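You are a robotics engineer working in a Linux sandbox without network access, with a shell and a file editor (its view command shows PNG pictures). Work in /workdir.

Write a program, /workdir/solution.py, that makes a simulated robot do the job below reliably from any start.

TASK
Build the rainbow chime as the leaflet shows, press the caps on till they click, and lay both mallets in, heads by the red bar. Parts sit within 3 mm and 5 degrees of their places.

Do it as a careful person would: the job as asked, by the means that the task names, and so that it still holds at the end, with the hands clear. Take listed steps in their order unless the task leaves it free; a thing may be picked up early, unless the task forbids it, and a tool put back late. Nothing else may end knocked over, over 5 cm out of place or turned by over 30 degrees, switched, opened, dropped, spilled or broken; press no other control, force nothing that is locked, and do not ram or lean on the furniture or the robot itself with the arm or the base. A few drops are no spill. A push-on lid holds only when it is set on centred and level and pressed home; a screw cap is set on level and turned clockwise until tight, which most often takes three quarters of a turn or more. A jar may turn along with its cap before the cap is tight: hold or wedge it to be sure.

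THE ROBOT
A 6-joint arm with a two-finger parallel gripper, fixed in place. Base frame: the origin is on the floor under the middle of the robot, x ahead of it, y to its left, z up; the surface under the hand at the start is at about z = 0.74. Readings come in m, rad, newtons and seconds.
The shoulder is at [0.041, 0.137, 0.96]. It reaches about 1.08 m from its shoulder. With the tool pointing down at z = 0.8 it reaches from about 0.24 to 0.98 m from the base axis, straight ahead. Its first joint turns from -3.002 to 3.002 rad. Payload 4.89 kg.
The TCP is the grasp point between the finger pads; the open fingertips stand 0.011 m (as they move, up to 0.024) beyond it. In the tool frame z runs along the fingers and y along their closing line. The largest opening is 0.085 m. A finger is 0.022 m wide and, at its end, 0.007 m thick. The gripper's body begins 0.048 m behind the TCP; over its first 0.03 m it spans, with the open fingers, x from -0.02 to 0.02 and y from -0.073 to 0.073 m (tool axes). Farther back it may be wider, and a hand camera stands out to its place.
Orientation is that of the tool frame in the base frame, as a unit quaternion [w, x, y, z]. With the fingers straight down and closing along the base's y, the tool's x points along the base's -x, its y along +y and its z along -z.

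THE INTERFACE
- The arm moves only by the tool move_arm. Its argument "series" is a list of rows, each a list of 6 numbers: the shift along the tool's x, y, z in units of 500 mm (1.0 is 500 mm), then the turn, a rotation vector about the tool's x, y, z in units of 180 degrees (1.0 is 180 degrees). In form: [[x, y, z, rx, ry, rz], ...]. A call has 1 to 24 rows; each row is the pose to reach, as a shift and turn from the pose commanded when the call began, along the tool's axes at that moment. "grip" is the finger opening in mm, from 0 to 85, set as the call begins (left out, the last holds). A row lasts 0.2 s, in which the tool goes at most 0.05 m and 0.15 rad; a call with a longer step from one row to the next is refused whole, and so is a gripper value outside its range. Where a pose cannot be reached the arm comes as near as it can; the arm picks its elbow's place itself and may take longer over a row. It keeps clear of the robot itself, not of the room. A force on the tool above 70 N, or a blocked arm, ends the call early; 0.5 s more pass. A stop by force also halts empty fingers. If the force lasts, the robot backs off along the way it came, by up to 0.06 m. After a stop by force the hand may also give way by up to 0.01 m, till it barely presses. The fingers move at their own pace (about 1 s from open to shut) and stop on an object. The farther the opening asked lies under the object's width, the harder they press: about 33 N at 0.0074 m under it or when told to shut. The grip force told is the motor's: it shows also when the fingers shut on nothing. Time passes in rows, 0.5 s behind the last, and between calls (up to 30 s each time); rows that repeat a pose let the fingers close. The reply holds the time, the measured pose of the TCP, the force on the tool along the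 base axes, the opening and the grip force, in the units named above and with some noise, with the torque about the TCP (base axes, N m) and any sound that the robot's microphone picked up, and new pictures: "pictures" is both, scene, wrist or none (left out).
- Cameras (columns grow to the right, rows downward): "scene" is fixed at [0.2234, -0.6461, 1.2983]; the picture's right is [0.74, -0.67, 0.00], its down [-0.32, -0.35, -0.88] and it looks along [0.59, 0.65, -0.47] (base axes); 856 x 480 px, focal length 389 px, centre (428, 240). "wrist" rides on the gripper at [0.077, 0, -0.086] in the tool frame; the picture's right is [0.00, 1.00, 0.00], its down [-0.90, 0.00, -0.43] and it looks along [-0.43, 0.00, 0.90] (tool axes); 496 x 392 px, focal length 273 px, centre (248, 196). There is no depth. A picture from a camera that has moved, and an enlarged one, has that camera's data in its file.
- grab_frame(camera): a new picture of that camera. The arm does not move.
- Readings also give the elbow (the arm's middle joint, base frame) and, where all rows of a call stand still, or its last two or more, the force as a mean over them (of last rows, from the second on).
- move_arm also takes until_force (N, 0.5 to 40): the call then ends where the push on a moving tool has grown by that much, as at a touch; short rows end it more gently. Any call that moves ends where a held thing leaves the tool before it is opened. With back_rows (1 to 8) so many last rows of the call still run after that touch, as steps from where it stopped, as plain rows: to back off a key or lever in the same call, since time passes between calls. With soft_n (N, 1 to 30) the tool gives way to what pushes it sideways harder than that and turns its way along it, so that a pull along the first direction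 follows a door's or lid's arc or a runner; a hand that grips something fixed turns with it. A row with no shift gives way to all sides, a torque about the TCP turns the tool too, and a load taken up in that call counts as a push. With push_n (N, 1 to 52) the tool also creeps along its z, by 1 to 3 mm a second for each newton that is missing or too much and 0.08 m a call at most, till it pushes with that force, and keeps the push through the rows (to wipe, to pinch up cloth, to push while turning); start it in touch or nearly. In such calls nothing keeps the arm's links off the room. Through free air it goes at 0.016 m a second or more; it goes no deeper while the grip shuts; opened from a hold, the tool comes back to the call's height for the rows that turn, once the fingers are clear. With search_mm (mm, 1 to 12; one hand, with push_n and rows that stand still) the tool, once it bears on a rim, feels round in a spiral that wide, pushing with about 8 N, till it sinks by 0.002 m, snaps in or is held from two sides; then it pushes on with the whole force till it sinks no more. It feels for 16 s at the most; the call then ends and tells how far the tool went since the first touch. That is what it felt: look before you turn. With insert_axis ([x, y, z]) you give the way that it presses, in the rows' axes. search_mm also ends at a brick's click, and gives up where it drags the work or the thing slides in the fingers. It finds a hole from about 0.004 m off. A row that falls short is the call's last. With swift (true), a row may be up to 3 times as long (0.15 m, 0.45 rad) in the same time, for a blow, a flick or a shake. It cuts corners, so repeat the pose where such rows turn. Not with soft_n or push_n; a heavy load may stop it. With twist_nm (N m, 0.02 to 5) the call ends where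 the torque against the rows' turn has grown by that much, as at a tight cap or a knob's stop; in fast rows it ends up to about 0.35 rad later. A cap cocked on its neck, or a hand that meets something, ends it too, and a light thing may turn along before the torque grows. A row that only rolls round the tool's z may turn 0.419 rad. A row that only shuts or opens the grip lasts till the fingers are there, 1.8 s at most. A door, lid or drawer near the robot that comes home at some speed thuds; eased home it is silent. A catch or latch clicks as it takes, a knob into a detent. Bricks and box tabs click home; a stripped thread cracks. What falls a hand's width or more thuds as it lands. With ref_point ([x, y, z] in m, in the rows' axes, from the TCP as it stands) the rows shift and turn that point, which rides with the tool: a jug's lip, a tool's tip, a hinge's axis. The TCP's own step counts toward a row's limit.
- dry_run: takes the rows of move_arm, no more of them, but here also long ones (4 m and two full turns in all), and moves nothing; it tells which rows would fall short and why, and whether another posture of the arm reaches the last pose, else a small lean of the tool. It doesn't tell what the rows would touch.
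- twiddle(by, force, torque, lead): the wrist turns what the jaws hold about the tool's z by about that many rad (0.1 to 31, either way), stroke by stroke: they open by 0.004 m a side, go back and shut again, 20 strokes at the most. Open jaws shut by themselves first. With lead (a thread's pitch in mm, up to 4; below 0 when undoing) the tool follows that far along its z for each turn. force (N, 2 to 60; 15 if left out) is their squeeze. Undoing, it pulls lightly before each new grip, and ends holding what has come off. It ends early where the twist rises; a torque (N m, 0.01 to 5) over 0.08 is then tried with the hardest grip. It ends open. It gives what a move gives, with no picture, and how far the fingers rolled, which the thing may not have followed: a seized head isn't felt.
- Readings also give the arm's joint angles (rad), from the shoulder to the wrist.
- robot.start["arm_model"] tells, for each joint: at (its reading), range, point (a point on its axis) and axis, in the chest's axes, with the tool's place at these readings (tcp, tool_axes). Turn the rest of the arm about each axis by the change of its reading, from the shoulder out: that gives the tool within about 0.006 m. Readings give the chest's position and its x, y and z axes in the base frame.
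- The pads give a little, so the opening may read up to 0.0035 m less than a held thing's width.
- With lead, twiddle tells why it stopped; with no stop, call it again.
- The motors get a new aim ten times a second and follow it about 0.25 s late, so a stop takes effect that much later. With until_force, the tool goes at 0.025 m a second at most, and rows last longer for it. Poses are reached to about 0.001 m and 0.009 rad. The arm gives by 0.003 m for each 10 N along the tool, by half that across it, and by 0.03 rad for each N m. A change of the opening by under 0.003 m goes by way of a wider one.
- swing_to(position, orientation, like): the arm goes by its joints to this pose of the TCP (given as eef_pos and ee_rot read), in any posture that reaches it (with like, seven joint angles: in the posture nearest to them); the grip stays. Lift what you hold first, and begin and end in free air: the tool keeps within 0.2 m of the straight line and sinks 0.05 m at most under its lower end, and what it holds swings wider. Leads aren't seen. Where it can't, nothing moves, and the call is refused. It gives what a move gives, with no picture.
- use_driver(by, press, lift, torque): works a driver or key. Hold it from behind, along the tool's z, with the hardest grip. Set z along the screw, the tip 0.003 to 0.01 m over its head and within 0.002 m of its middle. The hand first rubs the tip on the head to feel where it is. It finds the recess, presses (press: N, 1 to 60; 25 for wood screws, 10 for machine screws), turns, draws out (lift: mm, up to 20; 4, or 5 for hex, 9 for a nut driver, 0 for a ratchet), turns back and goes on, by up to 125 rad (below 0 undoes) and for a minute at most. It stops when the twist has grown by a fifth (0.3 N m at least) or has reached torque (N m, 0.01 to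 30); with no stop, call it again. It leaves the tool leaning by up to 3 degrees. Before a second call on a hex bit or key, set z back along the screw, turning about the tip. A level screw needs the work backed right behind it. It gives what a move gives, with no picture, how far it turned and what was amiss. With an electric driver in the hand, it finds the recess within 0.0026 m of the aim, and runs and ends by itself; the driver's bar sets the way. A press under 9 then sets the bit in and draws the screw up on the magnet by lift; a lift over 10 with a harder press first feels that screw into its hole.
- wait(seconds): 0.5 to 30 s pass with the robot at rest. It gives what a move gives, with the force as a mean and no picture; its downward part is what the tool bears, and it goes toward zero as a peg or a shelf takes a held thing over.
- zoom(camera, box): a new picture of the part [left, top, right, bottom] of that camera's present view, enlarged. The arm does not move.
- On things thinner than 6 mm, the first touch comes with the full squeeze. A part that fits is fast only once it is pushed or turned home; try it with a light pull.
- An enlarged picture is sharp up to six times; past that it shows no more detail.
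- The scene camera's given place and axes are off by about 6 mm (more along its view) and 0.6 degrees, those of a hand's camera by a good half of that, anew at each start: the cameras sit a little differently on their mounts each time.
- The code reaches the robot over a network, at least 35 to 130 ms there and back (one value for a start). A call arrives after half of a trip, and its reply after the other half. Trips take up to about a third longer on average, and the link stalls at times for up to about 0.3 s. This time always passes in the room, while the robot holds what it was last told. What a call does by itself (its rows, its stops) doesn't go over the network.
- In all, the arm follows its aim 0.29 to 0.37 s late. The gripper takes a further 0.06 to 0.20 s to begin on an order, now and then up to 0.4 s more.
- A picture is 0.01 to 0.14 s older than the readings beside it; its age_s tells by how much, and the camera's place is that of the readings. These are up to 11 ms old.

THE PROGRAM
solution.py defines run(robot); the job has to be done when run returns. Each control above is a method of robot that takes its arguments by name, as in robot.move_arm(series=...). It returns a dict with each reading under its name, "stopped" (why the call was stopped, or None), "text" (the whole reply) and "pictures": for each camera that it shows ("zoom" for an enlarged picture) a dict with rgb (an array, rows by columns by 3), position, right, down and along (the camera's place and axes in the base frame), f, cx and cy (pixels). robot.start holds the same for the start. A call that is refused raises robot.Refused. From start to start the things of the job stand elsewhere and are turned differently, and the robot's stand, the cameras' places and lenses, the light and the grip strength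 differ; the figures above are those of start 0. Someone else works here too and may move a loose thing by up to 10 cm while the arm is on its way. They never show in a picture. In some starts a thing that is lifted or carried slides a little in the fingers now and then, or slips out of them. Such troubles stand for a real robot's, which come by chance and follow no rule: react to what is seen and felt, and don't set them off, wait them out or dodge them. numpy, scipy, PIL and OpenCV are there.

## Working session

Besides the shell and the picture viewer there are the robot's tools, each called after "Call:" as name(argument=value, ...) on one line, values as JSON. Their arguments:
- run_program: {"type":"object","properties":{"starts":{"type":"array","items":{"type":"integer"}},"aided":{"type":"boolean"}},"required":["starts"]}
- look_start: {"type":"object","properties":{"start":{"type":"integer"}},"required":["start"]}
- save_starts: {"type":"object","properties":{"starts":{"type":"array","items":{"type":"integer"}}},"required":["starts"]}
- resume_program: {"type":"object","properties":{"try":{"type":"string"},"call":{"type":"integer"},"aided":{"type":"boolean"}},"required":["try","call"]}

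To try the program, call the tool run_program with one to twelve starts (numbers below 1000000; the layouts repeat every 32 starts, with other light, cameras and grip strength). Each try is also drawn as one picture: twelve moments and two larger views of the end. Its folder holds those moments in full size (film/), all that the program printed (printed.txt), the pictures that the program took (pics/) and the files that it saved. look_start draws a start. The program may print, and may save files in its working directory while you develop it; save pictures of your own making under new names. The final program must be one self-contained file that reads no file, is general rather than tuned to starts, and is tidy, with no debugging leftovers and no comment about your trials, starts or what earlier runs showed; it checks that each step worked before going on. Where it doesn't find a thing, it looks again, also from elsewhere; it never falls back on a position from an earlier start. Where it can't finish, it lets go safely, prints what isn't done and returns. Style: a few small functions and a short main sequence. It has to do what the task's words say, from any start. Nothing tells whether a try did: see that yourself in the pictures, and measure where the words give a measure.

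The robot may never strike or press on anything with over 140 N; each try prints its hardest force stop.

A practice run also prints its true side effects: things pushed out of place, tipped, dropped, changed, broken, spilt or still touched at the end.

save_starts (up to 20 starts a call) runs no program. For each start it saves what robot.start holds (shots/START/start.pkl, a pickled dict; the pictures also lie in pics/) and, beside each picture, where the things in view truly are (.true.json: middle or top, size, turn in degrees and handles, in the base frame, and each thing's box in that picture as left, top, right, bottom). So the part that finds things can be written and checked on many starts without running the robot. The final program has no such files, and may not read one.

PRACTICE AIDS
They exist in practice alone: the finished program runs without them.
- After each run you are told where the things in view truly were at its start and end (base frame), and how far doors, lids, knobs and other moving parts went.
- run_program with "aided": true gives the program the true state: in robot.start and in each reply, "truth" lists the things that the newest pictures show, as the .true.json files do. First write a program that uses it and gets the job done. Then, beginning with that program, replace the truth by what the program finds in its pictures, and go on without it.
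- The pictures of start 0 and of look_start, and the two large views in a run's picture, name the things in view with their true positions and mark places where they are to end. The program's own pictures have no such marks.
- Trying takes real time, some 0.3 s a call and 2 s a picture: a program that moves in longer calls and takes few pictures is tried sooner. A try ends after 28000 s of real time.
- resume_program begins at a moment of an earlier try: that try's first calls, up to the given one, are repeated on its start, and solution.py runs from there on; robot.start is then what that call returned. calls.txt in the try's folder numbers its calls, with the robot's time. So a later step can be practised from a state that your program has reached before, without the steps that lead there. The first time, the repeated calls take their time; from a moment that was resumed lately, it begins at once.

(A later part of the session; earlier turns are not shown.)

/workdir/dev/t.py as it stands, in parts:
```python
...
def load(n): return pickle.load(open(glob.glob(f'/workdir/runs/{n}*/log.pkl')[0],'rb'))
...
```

```bash
cd /workdir && cat src/c_vision.py
```

```text
# ---------------------------------------------------------------- pictures

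def camera_turn(picture):
    return Rotation.from_matrix(np.array([picture[name] for name in ("right", "down", "along")]).T).as_rotvec()


class View:
    """A wrist picture with the hand's state. mount, shared by all views, leads from the TCP to the camera."""

    def __init__(self, picture, tool, opening, mount):
        self.given = pose(tool[:3, 3], camera_turn(picture))
        self.focal, self.centre = picture["f"], np.array([picture["cx"], picture["cy"]]) - .5
        self.tool, self.opening, self.mount = tool, opening, mount
        self.rgb = cv2.GaussianBlur(picture["rgb"].astype(np.float32), (0, 0), .6)
        self.tone = (self.rgb - .6 * self.rgb.mean(2, keepdims=True)) / np.percentile(self.rgb, 70)
        self.raw = picture["rgb"]  #D

    @property
    def eye(self):
        return (self.given @ self.mount)[:3, 3]

    def project(self, points, step=np.zeros(6)):
        local = apply(inv(self.given @ self.mount @ pose(step[:3], step[3:])), points)
        return local[..., :2] / np.maximum(local[..., 2:], 5) * self.focal + self.centre

    def hidden(self, screens=()):
        """The mask of the pixels on or near the fingers, the screens and the picture's rim."""
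        solids = [apply(self.tool, solid) for solid in fingers(self.opening)] + list(screens)
        return cv2.dilate(self.cover(solids), np.ones((7, 7), np.uint8), borderValue=1)

    def cover(self, solids):
        """The mask of the pixels that these solids fill."""
        mask = np.zeros(self.rgb.shape[:2], np.uint8)
        for solid in solids:
            cv2.fillConvexPoly(mask, cv2.convexHull(np.int32(self.project(solid) * 8)), 1, shift=3)
        return mask

    @cached_property
    def hsv(self):
        """Hue (-30 to 330), saturation and value, with the grey table taken as neutral and of value 1."""
        pixels = self.rgb[self.hidden() == 0]
        grey = pixels[(np.ptp(pixels, axis=1) < .22 * pixels.max(1)) & (pixels.max(1) > 35)]
        hsv = cv2.cvtColor(self.rgb / np.median(grey if len(grey) > 500 else pixels.mean(1), axis=0), cv2.COLOR_RGB2HSV)
        hsv[..., 0] = (hsv[..., 0] + 30) % 360 - 30
        return hsv


def sample(image, pixels, outside=0):
    flat = np.float32(pixels).reshape(-1, pixels.shape[-2], 2)
    values = cv2.remap(image, flat, None, cv2.INTER_LINEAR, borderValue=outside)
    return values.reshape(pixels.shape[:-1] + image.shape[2:])


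def likeness(view, colour):
    """From 0 to 1, how well each pixel has the colour."""
    return np.float32(np.prod([np.interp(view.hsv[..., i], ramp, (0, 1, 1, 0)) for i, ramp in enumerate(colour)], axis=0))


def floor_grid(centre, radius, pitch):
    steps = np.arange(-radius, radius + 1, pitch)
    return centre + steps[None, :, None] * X + steps[:, None, None] * Y


def from_above(views, images, grid):
    """The images laid on the grid's points, the nearest view counting most; 0 where none shows a point."""
    total, weight = 0, 0
    for view, image in zip(views, images):
        pixels = view.project(grid)
        near = np.float32(300 / norm(grid - view.eye, axis=-1)) ** 4
        shown = near * (sample(1 - view.hidden(), pixels) > 0)
        total, weight = total + shown * sample(image, pixels), weight + shown
    return np.float32(total / (weight + 1e-9))


def template(shape, turn, pitch):
    """Masks, with the shape's origin in the middle, of its footprint and of the rim round that."""
    half = int(norm(shape.corners, axis=1).max() / pitch + 16 / pitch)
    inside = np.zeros((2 * half + 1,) * 2, np.uint8)
    for solid in shape.at(turn):
        cv2.fillConvexPoly(inside, cv2.convexHull(np.int32((solid[:, :2] / pitch + half) * 8)), 1, shift=3)
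    away = cv2.distanceTransform(1 - inside, cv2.DIST_L2, 3) * pitch
    return inside > 0, (away > 3) & (away < 13)


def contrast(shape, turn, pitch, maps, at):
    """How well the shape stands out at a cell: in its own colours, unlike each side of its rim, on the table."""
    inside, rim = template(shape, turn, pitch)
    *likes, grey = [cv2.getRectSubPix(image, inside.shape, (float(at[1]), float(at[0]))) for image in maps]
    local = apply(inv(turn), floor_grid(0, len(inside) // 2 * pitch, pitch)) - shape.corners.mean(0) * Y
    side = np.where(abs(local[..., 0]) - shape.size[0] / 2 > abs(local[..., 1]) - shape.size[1] / 2,
                    2 * np.sign(local[..., 0]), np.sign(local[..., 1]))
    like = np.max(likes, axis=0)
    around = [like[rim & (side == which)].mean() for which in (-2, -1, 1, 2) if (rim & (side == which)).any()]
    own = likes[0][inside].mean()
    if shape is MALLET:
        own = min(likes[0][inside & (local[..., 0] > -80)].mean(), likes[1][inside & (local[..., 0] < -84)].mean())
    return (own - (np.mean(around) + max(around)) / 2) * (.4 + .6 * grey[rim].mean())


def spot(shape, views, centre, radius, rest=np.eye(4)):
    """Rough poses of the shape, lying as rest says, round a point on its floor: (score, pose), best first."""
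    pitch = 4 if shape is BASE else 2
    radius = (radius + shape.size[0] / 2) // pitch * pitch
    grid = floor_grid(centre - Z * apply(rest, shape.corners)[:, 2].min(), radius, pitch)
    maps = [from_above(views, [likeness(view, colour) for view in views], grid) for colour in shape.colours + [GREY]]
    like = np.max(maps[:-1], axis=0)
    best, angles = np.zeros(like.shape), np.zeros(like.shape)
    step = 360 if shape is CAP else np.clip(60 * shape.size[1] / shape.size[0], 3, 6)
    for angle in np.arange(0, 360 if shape in (MALLET, BASE) else 180, step):
        inside, rim = template(shape, spin(Z, angle) @ rest, pitch)
        score = cv2.filter2D(like, -1, np.float32(inside / inside.sum() - rim / rim.sum()))
        angles[score > best] = angle
        best = np.maximum(best, score)
    found = []
    while len(found) < (80 if shape is CAP else 16) and best.max() > .1:
        at = np.unravel_index(best.argmax(), best.shape)
        turn = spin(Z, angles[at]) @ rest
        found.append((contrast(shape, turn, pitch, maps, at), pose(grid[at]) @ turn))
        best[(abs(apply(inv(found[-1][1]), grid)) < np.maximum(shape.size * (.5, .7, .7), 14)).all(-1)] = 0
    return sorted([item for item in found if item[0] > .08], key=lambda item: -item[0])


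# ---------------------------------------------------------------- fitting a shape to the edges in pictures

def along_loop(loop, pixels, spacing):
    """Evenly spaced points on a closed line, and its normals in the picture."""
    steps = np.roll(pixels, -1, axis=0) - pixels
    ends = np.r_[0, np.cumsum(norm(steps, axis=1))]
    count = int(np.clip(ends[-1] / spacing, 12, 250))
    at = (np.arange(count) + .5) * ends[-1] / count
    side = np.searchsorted(ends, at) - 1
    share = ((at - ends[side]) / np.diff(ends)[side])[:, None]
    return loop[side] * (1 - share) + np.roll(loop, -1, axis=0)[side] * share, unit(steps[side, ::-1] * (1, -1))


def outline(shape, frame, view, hidden):
    """The shape's visible edge points in its own frame, their normals in the picture and their groups."""
    filled = view.cover(shape.at(frame))
    points, normals, groups = [], [], []
    facing = apply(inv(frame), view.eye)[2] > 20
    for index, loop in enumerate(shape.solids + shape.marks * int(facing)):
        pixels, is_solid = view.project(apply(frame, loop)), index < len(shape.solids)
        order = cv2.convexHull(np.float32(pixels), returnPoints=False)[:, 0]
        where, normal = along_loop(loop[order], pixels[order], 4)
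        at = view.project(apply(frame, where))
        keep = sample(hidden, at, 1) == 0
        if is_solid:
            keep &= sample(filled, at + 2 * normal) == 0
        lengthwise = unit(view.project(apply(frame, where + X)) - at)
        points.append(where[keep])
        normals.append(normal[keep])
        groups.append((abs((lengthwise * normal).sum(1)) > .7)[keep] if is_solid else np.full(keep.sum(), 2))
    return np.vstack(points), np.vstack(normals), np.concatenate(groups)


def find_edges(view, pixels, normals, reach):
    """For each pixel, the offset of the likeliest edge along its normal, and how clear that edge is (0 to 1)."""
    offsets = np.arange(-reach - 2, reach + 2.1, .5)
    profile = sample(view.tone, pixels[:, None] + offsets[:, None] * normals[:, None])
    slope = norm(gaussian_filter1d(profile, 1.2, axis=1, order=1, mode="nearest"), axis=2) * 2
    before, here, after = slope[:, :-2], slope[:, 1:-1], slope[:, 2:]
    offsets = offsets[1:-1]
    clear = here / (here + .02) * (here >= before) * (here >= after) * (abs(offsets) <= reach)
    at = np.arange(len(pixels)), (clear * np.sqrt(here) * np.exp(-(offsets / reach) ** 2)).argmax(1)
    fine = .25 * (before[at] - after[at]) / (before[at] - 2 * here[at] + after[at] - 1e-9)
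    return offsets[at[1]] + np.clip(fine, -.25, .25), clear[at]


def match(shape, frame, view, hidden, reach):
    points, normals, groups = outline(shape, frame, view, hidden)
    if len(points) < 12:
        return None
    pixels = view.project(apply(frame, points))
    offsets, clear = find_edges(view, pixels, normals, reach)
    agree = clear * np.exp(-(offsets / 1.3) ** 2)
    support = np.mean([agree[groups == group].mean() for group in range(3) if (groups == group).sum() > 3])
    return dict(view=view, points=points, normals=normals, edges=pixels + offsets[:, None] * normals,
                weights=clear * 6 / np.sqrt(len(points) + 30), support=support)


def solve(matches, place, step, spread, slack):
    """Robust Gauss-Newton steps. place(step) gives the thing's pose; step[6:], if any, moves the camera."""
    def misses(step):
        frame, camera = place(step), step[6:] if len(step) > 6 else np.zeros(6)
        return np.concatenate([((m["view"].project(apply(frame, m["points"]), camera) - m["edges"])
                                * m["normals"]).sum(1) for m in matches])
    probes = np.diag(spread * 1e-3)
    slopes = np.array([misses(step + probe) for probe in probes]).T
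    miss = misses(step)
    slopes = (slopes - miss[:, None]) * 1e3
    weights = np.concatenate([m["weights"] for m in matches]) ** 2 / .3 ** 2
    change = np.zeros(len(step))
    for _ in range(4):
        robust = weights / (1 + ((miss + slopes @ change) / slack) ** 2)
        change = -np.linalg.solve(slopes.T * robust @ slopes + np.eye(len(step)), slopes.T * robust @ miss + step / spread)
    return step + change * spread


def fit(shape, views, guess, spread, axes=np.eye(3), screens=(), tries=1, enough=.7):
    """The pose near the guess that suits the edges best, and its support (0 to 1).

    spread is how far off the guess may be along and about the axes (mm, degrees); screens may hide the shape.
    """
    spread, hidden = np.array(spread) * np.repeat([1, DEG], 3), [view.hidden(screens) for view in views]
    best = guess, 0
    for attempt in range(tries):
        step = RANDOM.normal(size=6) * spread * min(attempt / 8, 1)
        for reach in (9, 6, 4, 3, 2, 2):
            matches = [match(shape, nudged(guess, step, axes), *seen, reach) for seen in zip(views, hidden)]
            if None in matches:
                break
            step = solve(matches, lambda s: nudged(guess, s[:6], axes), step, spread, reach / 4)
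        else:
            matches = [match(shape, nudged(guess, step, axes), *seen, 5) for seen in zip(views, hidden)]
            support = np.mean([m["support"] if m else 0 for m in matches])
            if support > best[1]:
                best = nudged(guess, step, axes), support
        if best[1] > enough:
            break
    return best
```

```bash
cd /workdir && cat src/d_arm.py src/e_plan.py
```

```text
# ---------------------------------------------------------------- the arm

SHOULDER = np.array([60, 0, 960])
TABLE = 740
DOWN = spin(Y, 180)


def posture(tool):
    """For a tool pose: how far the arm is stretched, the height of its wrist, its heading and its last joint."""
    wrist = tool[:3, 3] - 242 * tool[:3, 2] - SHOULDER
    heading = np.arctan2(wrist[1], wrist[0]) - np.arcsin(min(134 / norm(wrist[:2]), 1))
    across = np.array([-np.sin(heading), np.cos(heading), 0])
    link = unit(np.cross(tool[:3, 2], across))
    knuckle = wrist - 100 * link - 134 * across
    return norm(knuckle), knuckle[2] + SHOULDER[2], heading, np.arctan2(tool[:3, 1] @ link, -tool[:3, 0] @ link)


def reachable(tool):
    stretch, height, _, roll = posture(tool)
    return 330 < stretch < 809 and height > TABLE + 125 and abs(roll) < 165 * DEG


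def drawn_in(tool):
    """The pose, drawn toward the robot as far as the arm's length demands."""
    while posture(tool)[0] > 811:
        tool = pose(2 * unit((SHOULDER - tool[:3, 3]) * (1, 1, 0))) @ tool
    return tool


def between(a, b, shares):
    """Poses on the way from a to b, rolling the way that the last joint can go."""
    def parts(tool):
        axis = np.cross(-Z, tool[:3, 2])
        tilt = unit(axis) * np.arctan2(norm(axis), -tool[2, 2])
        level = pose(turn=-tilt) @ tool @ DOWN
        ahead = posture(tool)[2] - posture(tool)[3]
        return np.r_[tool[:3, 3], tilt, ahead + (np.arctan2(level[1, 0], level[0, 0]) - ahead + np.pi) % (2 * np.pi) - np.pi]
    mixed = parts(a) + np.outer(shares, parts(b) - parts(a))
    return [pose(row[:3], row[3:6]) @ pose(turn=Z * row[6]) @ DOWN for row in mixed]


def in_steps(poses, stride):
    """The way through the poses, cut into rows of at most stride mm and 0.13 rad."""
    rows = []
    for a, b in zip(poses, poses[1:]):
        count = int(max(norm(gap(a, b)[:3]) / stride, norm(gap(a, b)[3:]) / .13) + .999)
        rows += between(a, b, np.arange(1, count + 1) / max(count, 1))
    return rows or poses[-1:]


class Arm:
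    """Drives the robot by poses in the base frame. aim is the commanded pose, tool the measured one."""

    def __init__(self, robot):
        self.robot, self.heard, self.stopped = robot, "", False
        self.read(robot.start)
        self.aim = self.tool
        picture = robot.start["pictures"]["wrist"]
        turn = pose(turn=camera_turn(picture))
        self.mount = pose(turn[:3, :3].T @ (np.array(picture["position"]) * 1000 - self.tool[:3, 3]))
        self.eye_turn = inv(self.tool) @ pose(self.tool[:3, 3]) @ turn
        self.focal, self.frame = picture["f"], np.array(picture["rgb"].shape[1::-1])

    def read(self, reply):
        self.tool = pose(np.array(reply["eef_pos"]) * 1000, Rotation.from_quat(np.roll(reply["ee_rot"], -1)).as_rotvec())
        self.opening, self.squeeze = reply["width"] * 1000, reply["grip_force"]
        self.force = np.array(reply["ft_force"])
        self.heard += str(reply.get("heard", ""))

    def follow(self, rows, **options):
        """Run through the poses. Returns False if the robot stopped on the way."""
        for first in range(0, len(rows), 24):
            chunk = rows[first:first + 24]
            series = [(gap(self.aim, row) / np.repeat([500, np.pi], 3)).tolist() for row in chunk]
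            reply = self.robot.move_arm(series=series, **options)
            self.read(reply)
            if reply["stopped"] or norm(gap(self.tool, chunk[-1])[:3]) > 15:
                self.aim = min(in_steps([self.aim] + chunk, .25), key=lambda row: norm(row[:3, 3] - self.tool[:3, 3]))
                if norm(gap(self.aim, self.tool)[:3]) > 5:
                    self.aim = self.tool
                return False
            self.aim = chunk[-1]
        return True

    def move(self, *poses, stride=42, **options):
        rows = [drawn_in(row) for row in in_steps([self.aim, *poses], stride)]
        return self.follow(rows + rows[-1:], **options)

    def creep(self, tool, force, speed):
        """Go straight to the pose at this speed (mm/s), unless the push grows by force (N) first."""
        return self.follow(in_steps([self.aim, tool], speed / 5), until_force=force)

    def settle(self, tool, arm_length=30):
        """Correct the pose until points up to arm_length from the TCP are where they should be."""
        for _ in range(4):
            miss = gap(self.tool, tool)
            if norm(miss[:3]) + norm(miss[3:]) * arm_length < .9:
                break
            self.aim = nudged(self.aim, gap(self.aim, self.tool) / 2, self.aim[:3, :3])
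            self.move(tool, stride=1)

    def feel(self):
        """Feel round for the seat of a part that bears on its rim."""
        reply = self.robot.move_arm(series=[[0] * 6] * 2, push_n=8, search_mm=3, insert_axis=(-self.aim[2, :3]).tolist())
        self.read(reply)
        note("search", reply["text"][-300:].replace("\n", " "))  #D
        self.aim = pose(self.tool[:3, 3] - self.aim[:3, 3] - self.force * .3) @ self.aim

    def grip(self, opening):
        self.follow([self.aim], grip=float(opening))

    def picture(self, corners=None):
        """A new wrist view, enlarged on these points if they are given and small in the picture."""
        if corners is not None:
            local = apply(inv(self.tool @ self.eye_turn @ self.mount), corners)
            pixels = local[:, :2] / local[:, 2:] * self.focal + self.frame / 2
            size = self.frame * max(1 / 5, ((np.ptp(pixels, axis=0) + 36) / self.frame).max())
            if size[0] < .7 * self.frame[0]:
                corner = np.clip((pixels.min(0) + pixels.max(0) - size) / 2, 0, self.frame - size)
                reply = self.robot.zoom(camera="wrist", box=[int(edge) for edge in (*corner, *(corner + size))])
                return View(reply["pictures"]["zoom"], self.tool, self.opening, self.mount)
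        return View(self.robot.grab_frame(camera="wrist")["pictures"]["wrist"], self.tool, self.opening, self.mount)


# ---------------------------------------------------------------- choosing grasps

LEANS = [sign * angle for angle in (6, 12, 18, 24, 30, 35, 40, 45, 55) for sign in (1, -1)] + [0]
ROLLS = [sign * angle for angle in (4, 8, 12, 16, 20, 25) for sign in (1, -1)] + [0]


def cloud(shape, frame, pitch=5):
    """Points spread over the shape's upper faces."""
    def steps(values):
        return np.linspace(values.min(), values.max(), int(np.ptp(values) / pitch) + 2)
    return apply(frame, np.vstack([box(steps(s[:, 0]), steps(s[:, 1]), [s[:, 2].max()]) for s in shape.solids]))


def clearance(tool, solids, points):
    """How far the boxes round these solids of the tool frame keep from the points."""
    local = apply(inv(tool), points[norm(points - tool[:3, 3], axis=1) < 330])
    return min(np.maximum(solid.min(0) - local, local - solid.max(0)).max(1).min(initial=99) for solid in solids)


def lowest(tool, solids):
    return apply(tool, np.vstack(solids))[:, 2].min()


@dataclass
class Grasp:
    hold: np.ndarray    # the part's pose in the tool frame
    jaw: np.ndarray     # the closing line in the part's frame
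    width: float
    cost: float = 0

    def hand(self, play):
        return fingers(self.width)[:1] + fingers(self.width + play) + BODY


def grasps(shape, frame):
    """All the ways to hold the part as it lies, the plainest first."""
    middle, top = apply(frame, shape.grip * X), np.ptp(apply(frame, shape.solids[0] * (shape.size[0] < 80, 1, 1))[:, 2]) / 2
    found = []
    for jaw in np.vstack([shape.jaws, -np.array(shape.jaws)]):
        closing, width, level = frame[:3, :3] @ jaw, np.ptp(shape.solids[0] @ jaw), np.eye(4)
        if abs(closing[2]) > .55:
            continue
        along = unit(np.cross(Z, closing))
        level[:3, :3] = np.c_[along, closing, np.cross(along, closing)]
        for lean, roll, less in itertools.product(LEANS, [0] if shape is CAP else ROLLS, (0, 2, 4)):
            tool = level @ spin(X, roll) @ spin(Y, lean)
            slope = tool[2, 0]
            corner = -np.clip(16 * slope, -8, 8)
            depth = shape.dip - less - (11 - abs(corner)) * abs(slope)
            if depth + top - abs(tool[2, 1]) * width / 2 > 3:
                tool[:3, 3] = middle - Z * depth - tool[:3, :3] @ (corner, 0, fingertip(width))
                cost = (lean / 18) ** 2 + (roll / (15 if shape is MALLET else 7)) ** 2 + less ** 2 / 5 + (width > 40) * 6
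                found.append(Grasp(inv(tool) @ frame, jaw, width, cost))
    return sorted(found, key=lambda grasp: grasp.cost)


def awkwardness(tool):
    return (posture(tool)[3] / 2) ** 2 + 8 * (1 + tool[2, 2]) + max(posture(tool)[0] - 795, 0) / 10
```

```bash
cd /workdir && cat src/f_job.py
```

```text
# ---------------------------------------------------------------- the bench: what is where

SURVEY = [(520, -32, 0), (520, 0, 0), (520, 32, 0), (700, 26, 0), (700, 0, 0), (700, -26, 0),
          (800, -28, 20), (800, -12, 20), (800, 18, 20)]    # the hand's distance, heading and outward lean
SIGHTS = [(0, 0, 0), (0, 22, 0), (-55, 10, -14), (-100, 0, 12), (-40, -8, 14),
          (40, -8, -14), (100, 0, -12), (55, 10, 14)]       # the hand's yaw, lean and sideways lean
MIDDLE = np.array([780, 0, TABLE])


class Unfinished(Exception):
    pass


class Bench:
    def __init__(self, arm):
        self.arm, self.base, self.leaflet = arm, None, np.zeros((0, 3))
        self.views, self.hints, self.done = [], {}, []

    @property
    def table(self):
        return TABLE if self.base is None else self.base[2, 3] - 18

    def built(self):
        return [(shape, self.base @ place) for shape, place in FIXTURES + self.done]

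    def screens(self):
        return [solid for shape, frame in self.built() for solid in shape.at(frame)]

    def obstacles(self):
        return np.vstack([self.leaflet, cloud(BASE, self.base)] + [cloud(*thing) for thing in self.built()])

    def is_free(self, tool, hand, obstacles):
        return reachable(tool) and lowest(tool, hand) > self.table + 1 and clearance(tool, hand, obstacles) > .5

    # ---- moving about

    def travel(self, tool, load=(), **options):
        """Go to above the pose, over the things on the table and round the leaflet."""
        hand = fingers(self.arm.opening) + BODY + list(load)
        ends = [drawn_in(raised(end, max(self.table + 78 - lowest(end, hand), 0))) for end in (self.arm.aim, tool)]
        room = min([30] + [clearance(end, hand, self.leaflet) - 3 for end in ends])
        shares = np.linspace(0, 1, 9)
        for bulge in range(0, 300, 30):
            way = [drawn_in(pose(-X * bulge * min(1, 4 * share, 4 - 4 * share)) @ step)
                   for share, step in zip(shares, between(*ends, shares))]
            if min(clearance(step, hand, self.leaflet) for step in way) > room:
                break
        if ends[0][2, 3] > self.arm.aim[2, 3] + 5 and not self.arm.move(ends[0]):
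            return False
        return self.arm.move(*(way if bulge else ends)[1:], **options)

    def outlook(self, point, distance, sights, load=()):
        """The first tool pose that shows the point from this far, in reach and clear of the leaflet."""
        for yaw, lean, side in sights:
            tool = spin(Z, np.arctan2(point[1], point[0]) / DEG + yaw) @ DOWN @ spin(Y, -lean) @ spin(X, side)
            tool[:3, 3] = point - tool[:3, :3] @ (np.array([77, 0, -86]) + distance * np.array([-.24, 0, .97]))
            if reachable(tool) and clearance(tool, fingers(85) + BODY + list(load), self.leaflet) > 25:
                return tool

    def look(self, point, distance, yaw=0, load=()):
        sights = [(yaw + turn, lean, 0) for turn in (0, 25, -25, 60, -60) for lean in (0, 10, 20, 30, 40)]
        tool = self.outlook(point, distance, sights, load)
        if tool is not None:
            self.travel(tool, load, **({} if load else {"grip": 85}))
        return self.arm.picture()

    # ---- the first look round

    def survey(self):
        self.views = []
        for distance, heading, lean in SURVEY:
            self.travel(spin(Z, heading) @ pose((distance, 0, 1060)) @ DOWN @ spin(Y, -lean), grip=85)
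            self.views.append(self.arm.picture())

    def find_base(self, views, centre, radius, load=()):
        """Spot the base in the views and measure it from nearer."""
        for _, guess in spot(BASE, views, centre + Z * BASE.stand, radius)[:2]:
            view = self.look(apply(guess, -40 * Y), 340, load=load)
            held = [apply(view.tool, solid) for solid in load]
            fits = []
            for self.base in guess, guess @ pose(-80 * Y, Z * np.pi):
                fits.append(fit(BASE, [view], self.base, (8, 8, 6, .5, .5, 3), screens=held + self.screens(), tries=30))
            self.base, support = max(fits, key=lambda item: item[1])
            note("base", show(self.base), [round(f[1], 2) for f in fits])  #D
            if support > .45:
                return
        raise Unfinished("the base was not found")

    def find_leaflet(self):
        """The leaflet stands behind the base; unless it is seen, it is taken to stand right against it."""
        behind = np.array([apply(self.base, BASE.corners)[:, 0].max() + 35, self.base[1, 3], self.table])
        seen = [frame for _, frame in spot(LEAFLET_FOOT, self.views, behind, 100) if abs(frame[1, 0]) > .9]
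        foot = seen[0] if seen else pose(behind, Z * 90 * DEG)
        foot = foot @ spin(Z, 180 * (foot[0, 1] < 0))
        self.leaflet = cloud(LEAFLET, foot @ pose(-15 * Y, X * 70 * DEG), 15)
        note("leaflet", len(seen), show(foot))  #D

    def calibrate(self):
        """Find the camera's true mount from views of the base at many angles."""
        seen = []
        for sight in SIGHTS:
            tool = self.outlook(apply(self.base, -25 * Y), 240, [sight, (sight[0], sight[1] + 15, sight[2])])
            if tool is not None:
                self.travel(tool)
                view = self.arm.picture()
                frame, support = fit(BASE, [view], self.base, (5, 5, 4, .7, .7, 1), screens=self.screens(), tries=40)
                note("calib", sight, show(frame), round(support, 2))  #D
                if support > .45:
                    seen.append(match(BASE, frame, view, view.hidden(self.screens()), 2))
        if len(seen) < 4:
            raise Unfinished("the camera could not be checked on the base")
        level = pose(self.base[:3, 3], Z * np.arctan2(self.base[1, 0], self.base[0, 0]))
        step, spread = np.zeros(12), np.array([9, 9, 9, 1e-3, 1e-3, .03] + [9] * 3 + [.02] * 3)
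        for slack in (20, 5, 1, .4, .4):
            step = solve(seen, lambda s: nudged(level, s[:6]), step, spread, slack)
        self.base = nudged(level, step[:6])
        self.arm.mount[:] = self.arm.mount @ pose(step[6:9], step[9:])
        miss = np.concatenate([((m["view"].project(apply(self.base, m["points"])) - m["edges"]) * m["normals"]).sum(1) for m in seen])  #D
        note("mount", step[6:9], step[9:] * 1e3, "base", show(self.base), "median px", np.median(abs(miss)))  #D

    def check_base(self, load):
        """Measure the base again from where the hand is. False if it had to be looked for."""
        view = self.arm.picture()
        screens = self.screens() + [apply(view.tool, solid) for solid in load]
        frame, support = fit(BASE, [view], self.base, (1, 1, .1, .02, .02, .2), screens=screens, tries=12, enough=.55)
        note("base check", gap(self.base, frame) / np.repeat([1, DEG], 3), round(support, 2))  #D
        if support > .4:
            self.base = frame
            return True
        centre = apply(self.base, -40 * Y) * (1, 1, 0) + Z * self.table
        self.find_base([self.look(centre, 420, load=load)], centre, 160, load)
        return False

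    # ---- finding a loose part

    def candidates(self, shape, views, centre, radius):
        """Rough poses of the parts of this shape that are not built in yet."""
        floor = np.r_[centre[:2], self.table + shape.stand]
        taken = [frame[:3, 3] for other, frame in self.built() if other is shape]
        found = [(score, frame) for score, frame in spot(shape, views, floor, radius)
                 if all(norm((frame[:3, 3] - place)[:2]) > 15 for place in taken)]
        note("spot", shape.name, [(round(s, 2), *f[:2, 3].round()) for s, f in found[:10]])  #D
        return [frame for _, frame in found]

    def inspect(self, shape, point):
        """Look at the point from near. Gives the pose of the loose part there and the views of it, or None."""
        wide = self.look(point, max(220, 1.2 * shape.size[0]))
        guesses = self.candidates(shape, [wide], point, 40)[:4]
        for guess in sorted(guesses, key=lambda frame: norm(frame[:2, 3] - point[:2]) > 20):
            close = self.arm.picture(apply(guess, shape.corners))
            frame, support = fit(shape, [close], guess, (2, 2, 3, 1, 1, 4), tries=20)
            note("inspect", shape.name, show(frame), round(support, 2))  #D
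            if support > .4:
                return frame, wide, close

    def find(self, shape):
        """Find a loose part: where it was last seen, then round there, then anywhere."""
        hints = self.hints.setdefault(shape, [])
        for fresh in (False, True):
            if not hints:
                if fresh:
                    self.survey()
                left = sum(other is shape for step in STEPS for other, _ in step) - sum(other is shape for other, _ in self.done)
                found = self.candidates(shape, self.views, MIDDLE, 560)[:left]
                hints += sorted((frame[:3, 3] for frame in found), key=lambda point: norm(point[:2]))
            while hints:
                point = hints.pop(0)
                found = self.inspect(shape, point)
                for frame in [] if found else self.candidates(shape, [self.look(point, 400)], point, 170)[:3]:
                    found = found or self.inspect(shape, frame[:3, 3])
                if found:
                    hints[:] = [other for other in hints if norm(other - found[0][:3, 3]) > 20]
                    return found
        raise Unfinished(f"no loose {shape.name} was found")

    # ---- handling a part

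    def clutter(self, shape, frame, view):
        """Points over whatever is not bare table round the part."""
        grid = floor_grid(np.r_[frame[:2, 3], self.table + 8], 140, 4).reshape(-1, 3)
        own = cv2.dilate(view.cover(shape.at(frame)), np.ones((9, 9), np.uint8))
        filled = (likeness(view, GREY) < .4) & (own == 0) & (view.hidden() == 0)
        return grid[sample(np.uint8(filled), view.project(grid)) > 0] + Z * 14

    def seat(self, shape, grasp, goal, obstacles):
        """The handiest turn of the goal in which the hand can set the part there: (cost, pose), or None."""
        options = []
        for turn in shape.turns:
            tool = goal @ turn @ inv(grasp.hold)
            if reachable(raised(tool, shape.entry + 8)):
                options.append((awkwardness(tool) + (shape is STRIP) * 20 * abs(turn[2, 1]), tool, goal @ turn))
        for cost, tool, frame in sorted(options, key=lambda option: option[0]):
            if self.is_free(tool, grasp.hand(7), obstacles):
                return cost, frame

    def plan(self, shape, frame, goal, clutter):
        """The best grasp that works both where the part lies and at the goal, or None."""
        obstacles, best, least = self.obstacles(), None, np.inf
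        for grasp in grasps(shape, frame):
            tool = frame @ inv(grasp.hold)
            if grasp.cost > least:
                break
            if not (reachable(tool) and reachable(raised(tool, 20))):
                continue
            cost = grasp.cost + awkwardness(tool)
            if cost < least and self.is_free(tool, grasp.hand(12), obstacles):
                cost += np.clip(8 - clearance(tool, grasp.hand(12), clutter), 0, 12) ** 2 / 15
                seat = self.seat(shape, grasp, goal, obstacles) if cost < least else None
                if seat and cost + seat[0] < least:
                    best, least = grasp, cost + seat[0]
        return best

    def take(self, shape, frame, view, grasp):
        """Grip the part and lift it. False if it was not there or is not held."""
        arm, back = self.arm, pose(-Z * (shape.size[2] + 20))
        tool = frame @ inv(grasp.hold)
        if not (self.travel(tool @ back, grip=grasp.width + 12) and arm.creep(tool @ back, 10, 25)):
            return False
        near = arm.picture(apply(frame, shape.corners))
        again, support = fit(shape, [near], frame, (2, 2, 2, 1, 1, 2), tries=8, enough=.55)
        both, agreed = fit(shape, [view, near], again, (2, 2, 3, .3, .3, 2))
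        note("pregrasp", gap(frame, again)[:3], round(support, 2), gap(frame, both) / np.repeat([1, DEG], 3), round(agreed, 2))  #D
        if support < .35:
            return False
        tool = (both if agreed > .8 * support else again) @ inv(grasp.hold)
        arm.move(tool @ back)
        if not arm.creep(tool, 10, 20):
            note("blocked on the way down", gap(tool, arm.tool)[:3])  #D
            arm.move(tool @ back)
            return False
        arm.settle(tool, 0)
        arm.grip(0)
        grasp.hold = pose(gap(arm.tool, tool)[:3] * (1, 0, 1)) @ grasp.hold
        note("gripped", round(arm.opening, 1), arm.squeeze, gap(tool, arm.tool)[:3])  #D
        if not -4 < arm.opening - grasp.width < 6:
            arm.grip(grasp.width + 12)
            return False
        return arm.creep(raised(tool, 20), 15, 25) and self.measure(shape, grasp)

    def measure(self, shape, grasp):
        """Update the part's pose in the fingers from a picture. False if it is not seen there."""
        arm = self.arm
        if arm.opening < grasp.width - 5:
            return False
        view = arm.picture(apply(arm.tool @ grasp.hold, shape.corners))
        closing = grasp.hold[:3, :3] @ grasp.jaw
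        square = nudged(grasp.hold, np.r_[0, 0, 0, np.cross(closing, Y * np.sign(closing[1]))])
        fits = [fit(shape, [view], arm.tool @ hold, (1.5, .6, 1, 1.5, 1.5, .5), arm.tool[:3, :3], tries=4)
                for hold in [square] + [grasp.hold] * int(abs(closing[1]) < .999)]
        frame, support = max(fits, key=lambda item: item[1])
        if support < .65:
            view = arm.picture(apply(arm.tool @ grasp.hold, shape.corners * 1.5))
            slid = fit(shape, [view], frame, (6, .6, 4, 2, 10, .5), arm.tool[:3, :3], tries=60, enough=.65)
            note("wide hold", round(support, 2), round(slid[1], 2))  #D
            frame, support = slid if slid[1] > support + .06 else (frame, support)
        note("hold", gap(pose(), inv(arm.tool) @ frame @ inv(grasp.hold))[3:] / DEG, (inv(arm.tool) @ frame - grasp.hold)[:3, 3], [round(f[1], 2) for f in fits], round(support, 2), round(arm.opening, 1))  #D
        grasp.hold = inv(arm.tool) @ frame
        return support > .3

    def insert(self, shape, grasp, goal, offset):
        """Lower the held part from over its seat. True if it went all the way down."""
        arm, tool = self.arm, pose(offset) @ goal @ inv(grasp.hold)
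        arm.move(raised(tool, shape.entry + 2), stride=1.5)
        arm.settle(raised(tool, shape.entry + 2), shape.size[0] / 2)
        note("entry", gap(raised(tool, shape.entry + 2), arm.tool) / np.repeat([1, DEG], 3))  #D
        arm.heard = ""
        arm.creep(raised(tool, -4), 6, 5)
        note("sunk", arm.tool[:3, 3] - tool[:3, 3], arm.force, arm.heard)  #D
        if arm.tool[2, 3] - tool[2, 3] > 4.5:
            arm.feel()
            note("felt", arm.tool[:3, 3] - tool[:3, 3], arm.force, arm.heard)  #D
        if shape is CAP and arm.tool[2, 3] - tool[2, 3] < 4.5:
            for force in (14, 24):
                if "snap" not in arm.heard:
                    arm.creep(raised(tool, -force * .7), force, 4)
                    note("pressed", arm.tool[:3, 3] - tool[:3, 3], arm.force, arm.heard)  #D
            return "snap" in arm.heard
        return arm.tool[2, 3] - tool[2, 3] < (4 if shape is MALLET else 2.5)

    def put(self, shape, grasp, place):
        """Carry the held part to its place on the base and seat it. False if that failed."""
        arm = self.arm
        for offset in np.array([(0, 0, 0), (0, 0, 0), (1, 0, 0), (-1, 0, 0), (0, 1, 0), (0, -1, 0)]):
            seat = self.seat(shape, grasp, self.base @ place, self.obstacles())
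            if seat is None:
                return False
            turned = inv(self.base) @ seat[1]
            if not self.travel(raised(seat[1] @ inv(grasp.hold), shape.entry + 12), shape.at(grasp.hold)) and arm.opening < grasp.width - 5:
                return False
            if not self.check_base(shape.at(grasp.hold)):
                continue
            arm.creep(raised(self.base @ turned @ inv(grasp.hold), shape.entry + 9), 8, 25)
            if not self.measure(shape, grasp):
                return False
            if self.insert(shape, grasp, self.base @ turned, offset):
                return True
            arm.move(raised(arm.aim, shape.entry + 5), stride=5)
        return False

    def let_go(self, grasp):
        self.arm.grip(grasp.width + 7)
        self.arm.move(raised(self.arm.aim, 35), stride=12)

    def is_seated(self, shape, place):
        goal = self.base @ place
        view = self.arm.picture(apply(goal, shape.corners))
        frame, support = fit(shape, [view], goal, (1.5, 1.5, .7, 1, 1, 1), tries=8, enough=.55)
        miss = gap(goal, frame)
        note("seated", miss / np.repeat([1, DEG], 3), round(support, 2))  #D
        return True

    def fill(self, shape, place):
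        """Fetch a part of this shape and build it in at the place."""
        for _ in range(5):
            frame, wide, close = self.find(shape)
            grasp = self.plan(shape, frame, self.base @ place, self.clutter(shape, frame, wide))
            if grasp is None:
                raise Unfinished(f"the {shape.name} cannot be gripped")
            note("plan", shape.name, show(frame @ inv(grasp.hold) @ DOWN), round(grasp.cost, 1), grasp.width)  #D
            if self.take(shape, frame, close, grasp) and self.put(shape, grasp, place):
                self.let_go(grasp)
                if self.is_seated(shape, place):
                    self.done.append((shape, place))
                    return
            note("TROUBLE", shape.name, self.arm.opening, show(self.arm.tool @ DOWN))  #D
            if self.arm.squeeze > 5 and self.arm.opening > 4:
                raise Unfinished("still holding")
            self.hints[shape].insert(0, np.r_[self.arm.tool[:2, 3], self.table + 10])
        raise Unfinished(f"the {shape.name} would not go in")


def run(robot):
    bench = Bench(Arm(robot))
    try:
        bench.survey()
        bench.find_base(bench.views, MIDDLE, 350)
        bench.find_leaflet()
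        bench.calibrate()
        bench.find_leaflet()
        for step in STEPS:
            for shape, place in step:
                bench.fill(shape, place)
    except Unfinished as reason:
        print("Not done:", reason)
    bench.look(apply(bench.base, -40 * Y), 340)
```

```bash
cd /workdir && cat dev/build.py dev/tail.py dev/t.py dev/u1.py dev/odd.py; ls; ls start0/pics
```

```text
import glob,sys
src=''.join(open(f).read() for f in sorted(glob.glob('/workdir/src/*.py')))
if len(sys.argv)>1 and sys.argv[1]=='final':
    src=''.join(l for l in src.splitlines(True) if not l.rstrip().endswith('#D'))
else:
    src+=open('/workdir/dev/tail.py').read()
    for f in sys.argv[1:]: src+=open(f).read()
open('/workdir/solution.py','w').write(src); compile(src,'solution.py','exec'); print(len(src.splitlines()),'lines')


# ---- development only
import pickle, time, traceback, sys
np.set_printoptions(precision=2, suppress=True, linewidth=250, legacy='1.25')
LOG, NOTES_, FITS, STATE = [], [], [], {'t': 0, 'pics': 0}
def show(T):
    return np.r_[T[:3, 3], Rotation.from_matrix(T[:3, :3]).as_euler('xyz', degrees=True)].round(1)
def note(*a):
    NOTES_.append(f"{STATE['t']:6.1f} c{len(LOG) - 1} p{STATE['pics'] - 1} " + ' '.join(str(x) for x in a))
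_view_init = View.__init__
def _vi(self, *a):
    _view_init(self, *a); self.id = STATE['pics'] - 1
View.__init__ = _vi
_fit = fit
def fit(shape, views, guess, spread, axes=np.eye(3), screens=(), **k):
    out = _fit(shape, views, guess, spread, axes, screens, **k)
    FITS.append(dict(shape=shape.name, views=[v.id for v in views], guess=guess, spread=spread, axes=axes, screens=list(screens), k=k, out=out,
                     mount=views[0].mount.copy(), by=sys._getframe(1).f_code.co_name))
    return out
class Spy:
    def __init__(s, robot):
        s.r, s.start, s.Refused = robot, robot.start, robot.Refused
        s.keep('start', {}, robot.start)
    def keep(s, name, k, r):
        d = {a: b for a, b in r.items() if a not in ('pictures', 'text')}
        d['call'], d['args'] = name, k
        d['pictures'] = {c: {**p, 'rgb': cv2.imencode('.png', p['rgb'])[1]} for c, p in r.get('pictures', {}).items() if c != 'scene'}
        STATE['pics'] += len(d['pictures']); STATE['t'] = r.get('clock', STATE['t']); LOG.append(d)
        if r.get('stopped') and 'as much as was asked' not in r['stopped']: note('STOP', r['stopped'][:150])
        if r.get('heard') and r['heard'] != 'snap': note('HEARD', r['heard'])
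    def __getattr__(s, name):
        def call(**k):
            r = getattr(s.r, name)(**k); s.keep(name, k, r); return r
        return call
_run = run
def run(robot):
    t = time.process_time()
    try: _run(Spy(robot))
    except Exception: note('CRASH', traceback.format_exc()); print(traceback.format_exc()[-600:])
    finally:
        note('end cpu', round(time.process_time() - t))
        pickle.dump((LOG, FITS), open('log.pkl', 'wb')); open('notes.txt', 'w').write('\n'.join(NOTES_) + '\n')
        print('troubles', sum('TROUBLE' in n for n in NOTES_), 'calls', len(LOG))
"""offline helpers on top of the real sources"""
import glob,pickle,sys,os,time,json
src=''.join(open(f).read() for f in sorted(glob.glob('/workdir/src/*.py')))
open('/workdir/tmp/prog.py','w').write(src)
sys.path.insert(0,'/workdir/tmp')
from prog import *
import prog
prog.note=lambda *a: print(*a) if VERB else None
VERB=0
np.set_printoptions(precision=2,suppress=True,linewidth=200)
M0=pose((2.543,.62,1.61),(.43e-3,2.46e-3,4.75e-3))
def load(n): return pickle.load(open(glob.glob(f'/workdir/runs/{n}*/log.pkl')[0],'rb'))
def toolpose(r):
    q=r['ee_rot']; return pose(np.array(r['eef_pos'])*1000,Rotation.from_quat([*q[1:],q[0]]).as_rotvec())
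def oldviews(L,mount):
    p=L[0]['pictures']['wrist']; mount=pose(pose(turn=camera_turn(p))[:3,:3].T@(np.array(p['position'])-L[0]['eef_pos'])*1000)@mount
    out=[]
    for r in L:
        if 'eef_pos' in r: last=r
        for k,p in r['pictures'].items():
            if k!='scene':
                v=View(p,toolpose(last),last['width']*1000,mount); v.tag=r['tag']; v.raw=p['rgb']; v.truth=r.get('truth'); v.kind=k; out.append(v)
    return out
def save(n,ims,cols=3):
    if isinstance(ims,list):
        h=max(i.shape[0] for i in ims); w=max(i.shape[1] for i in ims); cols=min(cols,len(ims))
        W=np.zeros((h*((len(ims)+cols-1)//cols),w*cols,3),np.uint8)
        for k,i in enumerate(ims): W[k//cols*h:k//cols*h+i.shape[0],k%cols*w:k%cols*w+i.shape[1]]=i
        ims=W
    cv2.imwrite('/workdir/tmp/'+n+'.png',ims[...,::-1])
def overlay(v,shape=None,T=None,screens=(),txt='',crop=False,size=(496,392),hand=False):
    im=v.raw.copy(); s=1; o=np.zeros(2)
    if shape is not None:
        hid=v.hidden(screens); m=match(shape,T,v,hid,2)
        px=v.project(apply(T,shape.corners))
        if crop:
            lo,hi=np.clip(px.min(0)-12,0,[495,391]),np.clip(px.max(0)+12,0,[495,391]); s=min(size[0]/(hi[0]-lo[0]+1),size[1]/(hi[1]-lo[1]+1),8); o=(lo+hi)/2-np.array(size)/2/s
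    if not crop or shape is None: s=size[0]/496
    im=cv2.warpAffine(im,np.array([[s,0,-o[0]*s],[0,s,-o[1]*s]]),size,flags=cv2.INTER_CUBIC)
    if hand:
        for sol in fingers(v.opening):
            cv2.polylines(im,[cv2.convexHull(np.int32((v.project(apply(v.tool,sol))-o)*s))],True,(0,255,255),1)
    if shape is not None and m:
        p=v.project(apply(T,m['points'])); d=norm(m['edges']-p,axis=1)
        for q,e,w in zip(p,d,m['weights']):
            cv2.circle(im,tuple(np.int32((q-o)*s*8)),8,(0,255,0) if e<1 and w>0 else (255,0,255),-1,cv2.LINE_AA,3)
    cv2.putText(im,txt,(3,13),0,.45,(0,0,0),3); cv2.putText(im,txt,(3,13),0,.45,(255,255,0),1)
    return im
def show(T):
    return np.r_[T[:3,3],Rotation.from_matrix(T[:3,:3]).as_euler('xyz',degrees=True)]
prog.show=show
def newlog(n):
    """returns LOG, FITS, views (by picture id)"""
    L,F=load(n); V=[]
    for i,r in enumerate(L):
        if 'eef_pos' in r: last=r
        for k,p in r['pictures'].items(): V.append((i,p,last))
    class Lazy:
        def __len__(s): return len(V)
        def __call__(s,i,mount=None):
            c,p,last=V[i]; p=dict(p); p['rgb']=cv2.imdecode(p['rgb'],1)
            v=View(p,toolpose(last),last['width']*1000,F[-1]['mount'] if mount is None else mount); v.id=i; v.call=c; return v
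    return L,F,Lazy()
SH={s.name:s for s in BARS+[STRIP,CAP,CRADLE,MALLET,BASE]}
def fitpic(f,V,**k):
    v=V(f['views'][-1],f['mount'])
    return overlay(v,SH[f['shape']],f['out'][0],f['screens'],txt=f"p{v.id} {f['by']} {f['out'][1]:.2f}",**k)
from t import *
ims=[]; logs={}
for a in sys.argv[1:]:
    if '_' in a: L,F,V=newlog(a); continue
    i=int(a.rstrip('wr')); fs=[f for f in F if f['views'][-1]==i]
    if fs and a[-1]!='r': ims.append(fitpic(max(fs,key=lambda f:f['out'][1]),V,crop=a[-1]!='w'))
    else: ims.append(overlay(V(i),txt=f'p{i}'))
save('m',ims,3)
import sys,re,glob,numpy as np
def nums(s): return [float(x) for x in re.findall(r'-?\d+\.?\d*(?:e-?\d+)?',s)]
for d in sorted(glob.glob(f'/workdir/runs/{sys.argv[1]}*/notes.txt')):
    print('==',d.split('/')[-2]); part=''
    for l in open(d):
        w=l.split(); 
        if len(w)<4 or not w[1].startswith('c'): print(l[:150].rstrip()); continue
        k=w[3]; n=nums(' '.join(w[4:])); odd=k in('TROUBLE','STOP','HEARD','felt','CRASH','blocked','!')
        if k=='plan': part=w[4]
        if k=='base' and w[4]!='check': odd=float(w[0])>50
        if k=='base' and w[4]=='check': odd=max(map(abs,n[:2]))>1 or n[6]<.55
        if k=='hold': odd=max(map(abs,n[3:6]))>2 or abs(n[1])>3 or abs(n[2])>2 or n[-2]<.5
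        if k=='pregrasp': odd=max(map(abs,n[:2]))>2 or n[3]<.5
        if k=='seated': odd=max(map(abs,n[:3]))>1.8 or n[6]<.45
        if k=='inspect': odd=n[-1]<.5
        if k=='pressed': odd='snap' not in l
        if odd: print(part[:6].ljust(6),re.sub(r' +',' ',l.strip())[:int(sys.argv[2]) if len(sys.argv)>2 else 125])
dev
pics
runs
shots
solution.py
src
start0
tmp
000_scene.json
000_scene.png
000_wrist.json
000_wrist.png
```

View /workdir/start0/pics/000_scene.png

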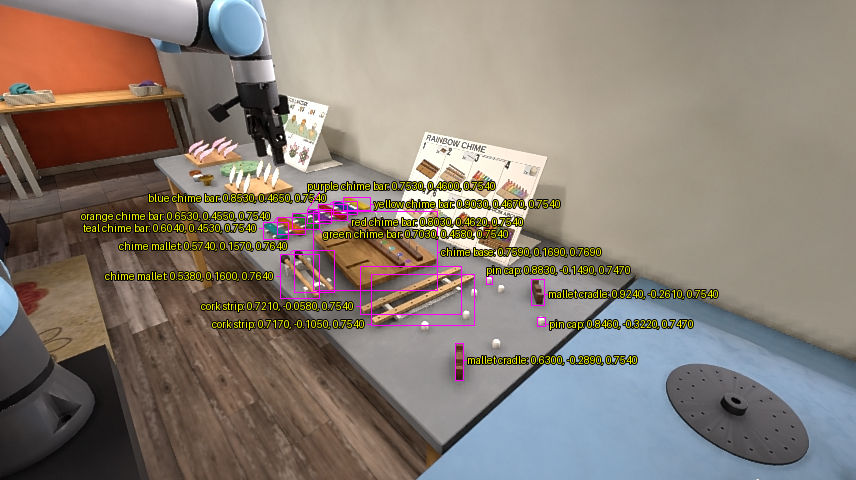

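```bash
cd /workdir && ls runs | tail -30; ls runs/009*_10* runs/009*_10*/film; ls shots | head -40 | tr '\n' ' '; nproc; free -g
```

```text
005_start0
006_start0
006_start1
006_start11
006_start12
006_start13
006_start14
006_start2
006_start3
006_start4
006_start5
006_start8
006_start9
007_start0
008_start0
008_start1
008_start2
008_start4
009_start10
009_start11
009_start12
009_start13
009_start14
009_start15
009_start3
009_start5
009_start6
009_start7
009_start8
009_start9
0 1 10 11 12 13 14 15 2 3 4 5 6 7 8 9 2
               total        used        free      shared  buff/cache   available
Mem:               3           0           2           0           0           3
Swap:              0           0           0ls: cannot access 'runs/009*_10*': No such file or directory
ls: cannot access 'runs/009*_10*/film': No such file or directory
```

```bash
cd /workdir && ls runs/009_start10 runs/009_start10/film; tail -25 runs/009_start10/notes.txt | cut -c1-200; echo; tail -12 runs/009_start11/notes.txt | cut -c1-200; cat runs/009_start10/printed.txt | tail; ls shots/0 shots/0/pics
```

```text
runs/009_start10:
calls.txt
film
film.png
log.pkl
notes.txt
pics
printed.txt
solution.py

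runs/009_start10/film:
00_0s.png
01_38s.png
02_64s.png
03_104s.png
04_130s.png
05_188s.png
06_233s.png
07_326s.png
08_406s.png
09_558s.png
10_654s.png
11_727s.png
 677.6 c455 p138 inspect cap [ 782.3 -222.   744.6    0.1   -0.3    0.9] 0.16
 677.6 c456 p139 inspect cap [ 783.1 -242.5  744.     0.2   -0.3   -1.8] 0.18
 677.6 c457 p140 inspect cap [ 759.8 -267.3  742.2    0.2   -0.    -0.3] 0.15
 680.9 c459 p141 spot cap [(0.29, 782.0, -266.0), (0.25, 784.0, -222.0), (0.25, 784.0, -236.0), (0.21, 760.0, -270.0), (0.2, 738.0, -270.0), (0.18, 786.0, -250.0), (0.09, 778.0, -198.0)]
 680.9 c460 p142 inspect cap [ 782.8 -237.2  743.7    0.1   -0.6    0.4] 0.17
 680.9 c461 p143 inspect cap [ 783.3 -268.2  745.8    0.1    0.2   -1.1] 0.22
 680.9 c462 p144 inspect cap [ 782.6 -225.3  743.4    0.2   -0.7   -0.2] 0.18
 680.9 c463 p145 inspect cap [ 760.1 -271.2  745.5   -0.4   -0.2   -0.1] 0.14
 705.8 c481 p154 spot cap [(0.5, 866.0, -342.0), (0.35, 616.0, -272.0), (0.34, 614.0, -206.0), (0.31, 780.0, -200.0), (0.3, 596.0, 294.0), (0.29, 784.0, -224.0), (0.29, 592.0, 272.0), (0.28, 612.0, -2
 712.1 c483 p155 spot cap [(0.56, 864.0, -340.0)]
 712.1 c484 p156 inspect cap [ 863.5 -339.2  750.4   -1.5    0.2   -0.7] 0.29
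 714.8 c486 p157 spot cap [(0.61, 866.0, -340.0), (0.35, 780.0, -200.0), (0.3, 782.0, -266.0), (0.27, 784.0, -242.0), (0.27, 782.0, -222.0), (0.24, 760.0, -202.0), (0.23, 734.0, -270.0), (0.23, 760.0,
 717.0 c488 p158 spot cap [(0.56, 864.0, -340.0)]
 717.0 c489 p159 inspect cap [ 863.9 -340.8  750.8   -1.1    0.4    0.2] 0.28
 719.3 c491 p160 spot cap [(0.32, 780.0, -200.0), (0.25, 784.0, -222.0), (0.24, 784.0, -238.0), (0.23, 758.0, -202.0), (0.21, 744.0, -202.0)]
 719.3 c492 p161 inspect cap [ 780.1 -198.6  748.5   -0.5    0.7    1.9] 0.23
 719.3 c493 p162 inspect cap [ 782.4 -222.   746.1    0.3   -0.4    1.8] 0.18
 719.3 c494 p163 inspect cap [ 783.1 -239.1  745.2   -0.4   -0.4   -0.7] 0.2
 719.3 c495 p164 inspect cap [ 758.9 -198.9  747.4    0.4    0.4    1. ] 0.14
 722.6 c497 p165 spot cap [(0.29, 782.0, -266.0), (0.25, 784.0, -238.0), (0.25, 784.0, -222.0), (0.22, 760.0, -270.0), (0.19, 746.0, -270.0), (0.17, 786.0, -252.0)]
 722.6 c498 p166 inspect cap [ 782.9 -268.3  747.     0.    -0.2    1.7] 0.22
 722.6 c499 p167 inspect cap [ 782.2 -240.1  745.5   -0.1    0.1   -1.1] 0.18
 722.6 c500 p168 inspect cap [ 781.8 -222.3  744.8   -0.2    0.2    0.7] 0.17
 722.6 c501 p169 inspect cap [ 762.4 -267.6  743.2    0.4    0.3    1.1] 0.15
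 726.8 c503 p170 end cpu 59

 689.9 c479 p171 spot cap [(0.58, 768.0, -56.0)]
 689.9 c480 p172 inspect cap [768.3 -57.  744.2   0.9  -0.9   0.2] 0.27
 692.5 c482 p173 spot cap [(0.56, 768.0, -56.0), (0.43, 660.0, 66.0), (0.36, 770.0, -4.0), (0.36, 730.0, -174.0), (0.36, 772.0, 44.0), (0.34, 776.0, 94.0), (0.34, 730.0, -108.0), (0.29, 728.0, -148.0)
 694.8 c484 p174 spot cap [(0.61, 768.0, -56.0)]
 694.8 c485 p175 inspect cap [767.4 -56.7 752.7   0.5   1.1   0.4] 0.26
 697.2 c487 p176 spot cap [(0.3, 666.0, 58.0), (0.19, 636.0, 58.0), (0.09, 660.0, 112.0)]
 697.2 c488 p177 inspect cap [670.1  59.  752.3  -1.1   0.2   2.3] 0.24
 697.2 c489 p178 inspect cap [635.4  59.  749.7  -1.1  -1.5   2.5] 0.26
 697.2 c490 p179 inspect cap [661.5 111.7 750.6   0.    0.5  -0.1] 0.14
 700.7 c492 p180 spot cap [(0.16, 774.0, 42.0)]
 700.7 c493 p181 inspect cap [771.5  40.2 759.5  -2.5  -1.4  -1.9] 0.24
 703.3 c495 p182 end cpu 65
Not done: no loose cap was found
troubles 1 calls 504
shots/0:
pics
start.pkl

shots/0/pics:
000_scene.json
000_scene.png
000_scene.true.json
000_wrist.json
000_wrist.png
000_wrist.true.json
```

```bash
cd /workdir/dev && python u1.py 009_start10 156r 155r 154r 009_start11 172r 171r 173r && python -c "
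import json
t=json.load(open('/workdir/shots/0/pics/000_scene.true.json'))
print(json.dumps(t)[:1500])"
```

```text
{"time_s": 0.0, "things": [{"name": "chime base", "centre": [0.759, 0.169, 0.769], "size": [0.31, 0.23, 0.057], "yaw": -98.0, "tilt": 0, "foot_top_z": [0.74, 0.797], "box": [313, 211, 437, 290]}, {"name": "cork strip", "centre": [0.721, -0.058, 0.754], "size": [0.28, 0.016, 0.008], "yaw": -5.0, "tilt": 0, "foot_top_z": [0.75, 0.758], "box": [360, 266, 461, 314]}, {"name": "cork strip", "centre": [0.717, -0.105, 0.754], "size": [0.28, 0.016, 0.008], "yaw": -5.0, "tilt": 0, "foot_top_z": [0.75, 0.758], "box": [371, 274, 474, 325]}, {"name": "red chime bar", "centre": [0.803, 0.462, 0.754], "size": [0.141, 0.025, 0.008], "yaw": -87.0, "tilt": 0, "foot_top_z": [0.75, 0.758], "box": [318, 204, 347, 220]}, {"name": "orange chime bar", "centre": [0.653, 0.455, 0.754], "size": [0.135, 0.025, 0.008], "yaw": -87.0, "tilt": 0, "foot_top_z": [0.75, 0.758], "box": [277, 217, 305, 234]}, {"name": "yellow chime bar", "centre": [0.903, 0.467, 0.754], "size": [0.128, 0.025, 0.008], "yaw": -87.0, "tilt": 0, "foot_top_z": [0.75, 0.758], "box": [343, 197, 370, 210]}, {"name": "green chime bar", "centre": [0.703, 0.458, 0.754], "size": [0.121, 0.025, 0.008], "yaw": -87.0, "tilt": 0, "foot_top_z": [0.75, 0.758], "box": [292, 213, 319, 229]}, {"name": "teal chime bar", "centre": [0.604, 0.453, 0.754], "size": [0.115, 0.025, 0.008], "yaw": -87.0, "tilt": 0, "foot_top_z": [0.75, 0.758], "box": [263, 222, 288, 239]}, {"name": "blue chime bar", "centre": [0.853, 0.465, 0.754], "size": [0.108, 0.025, 0.
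```

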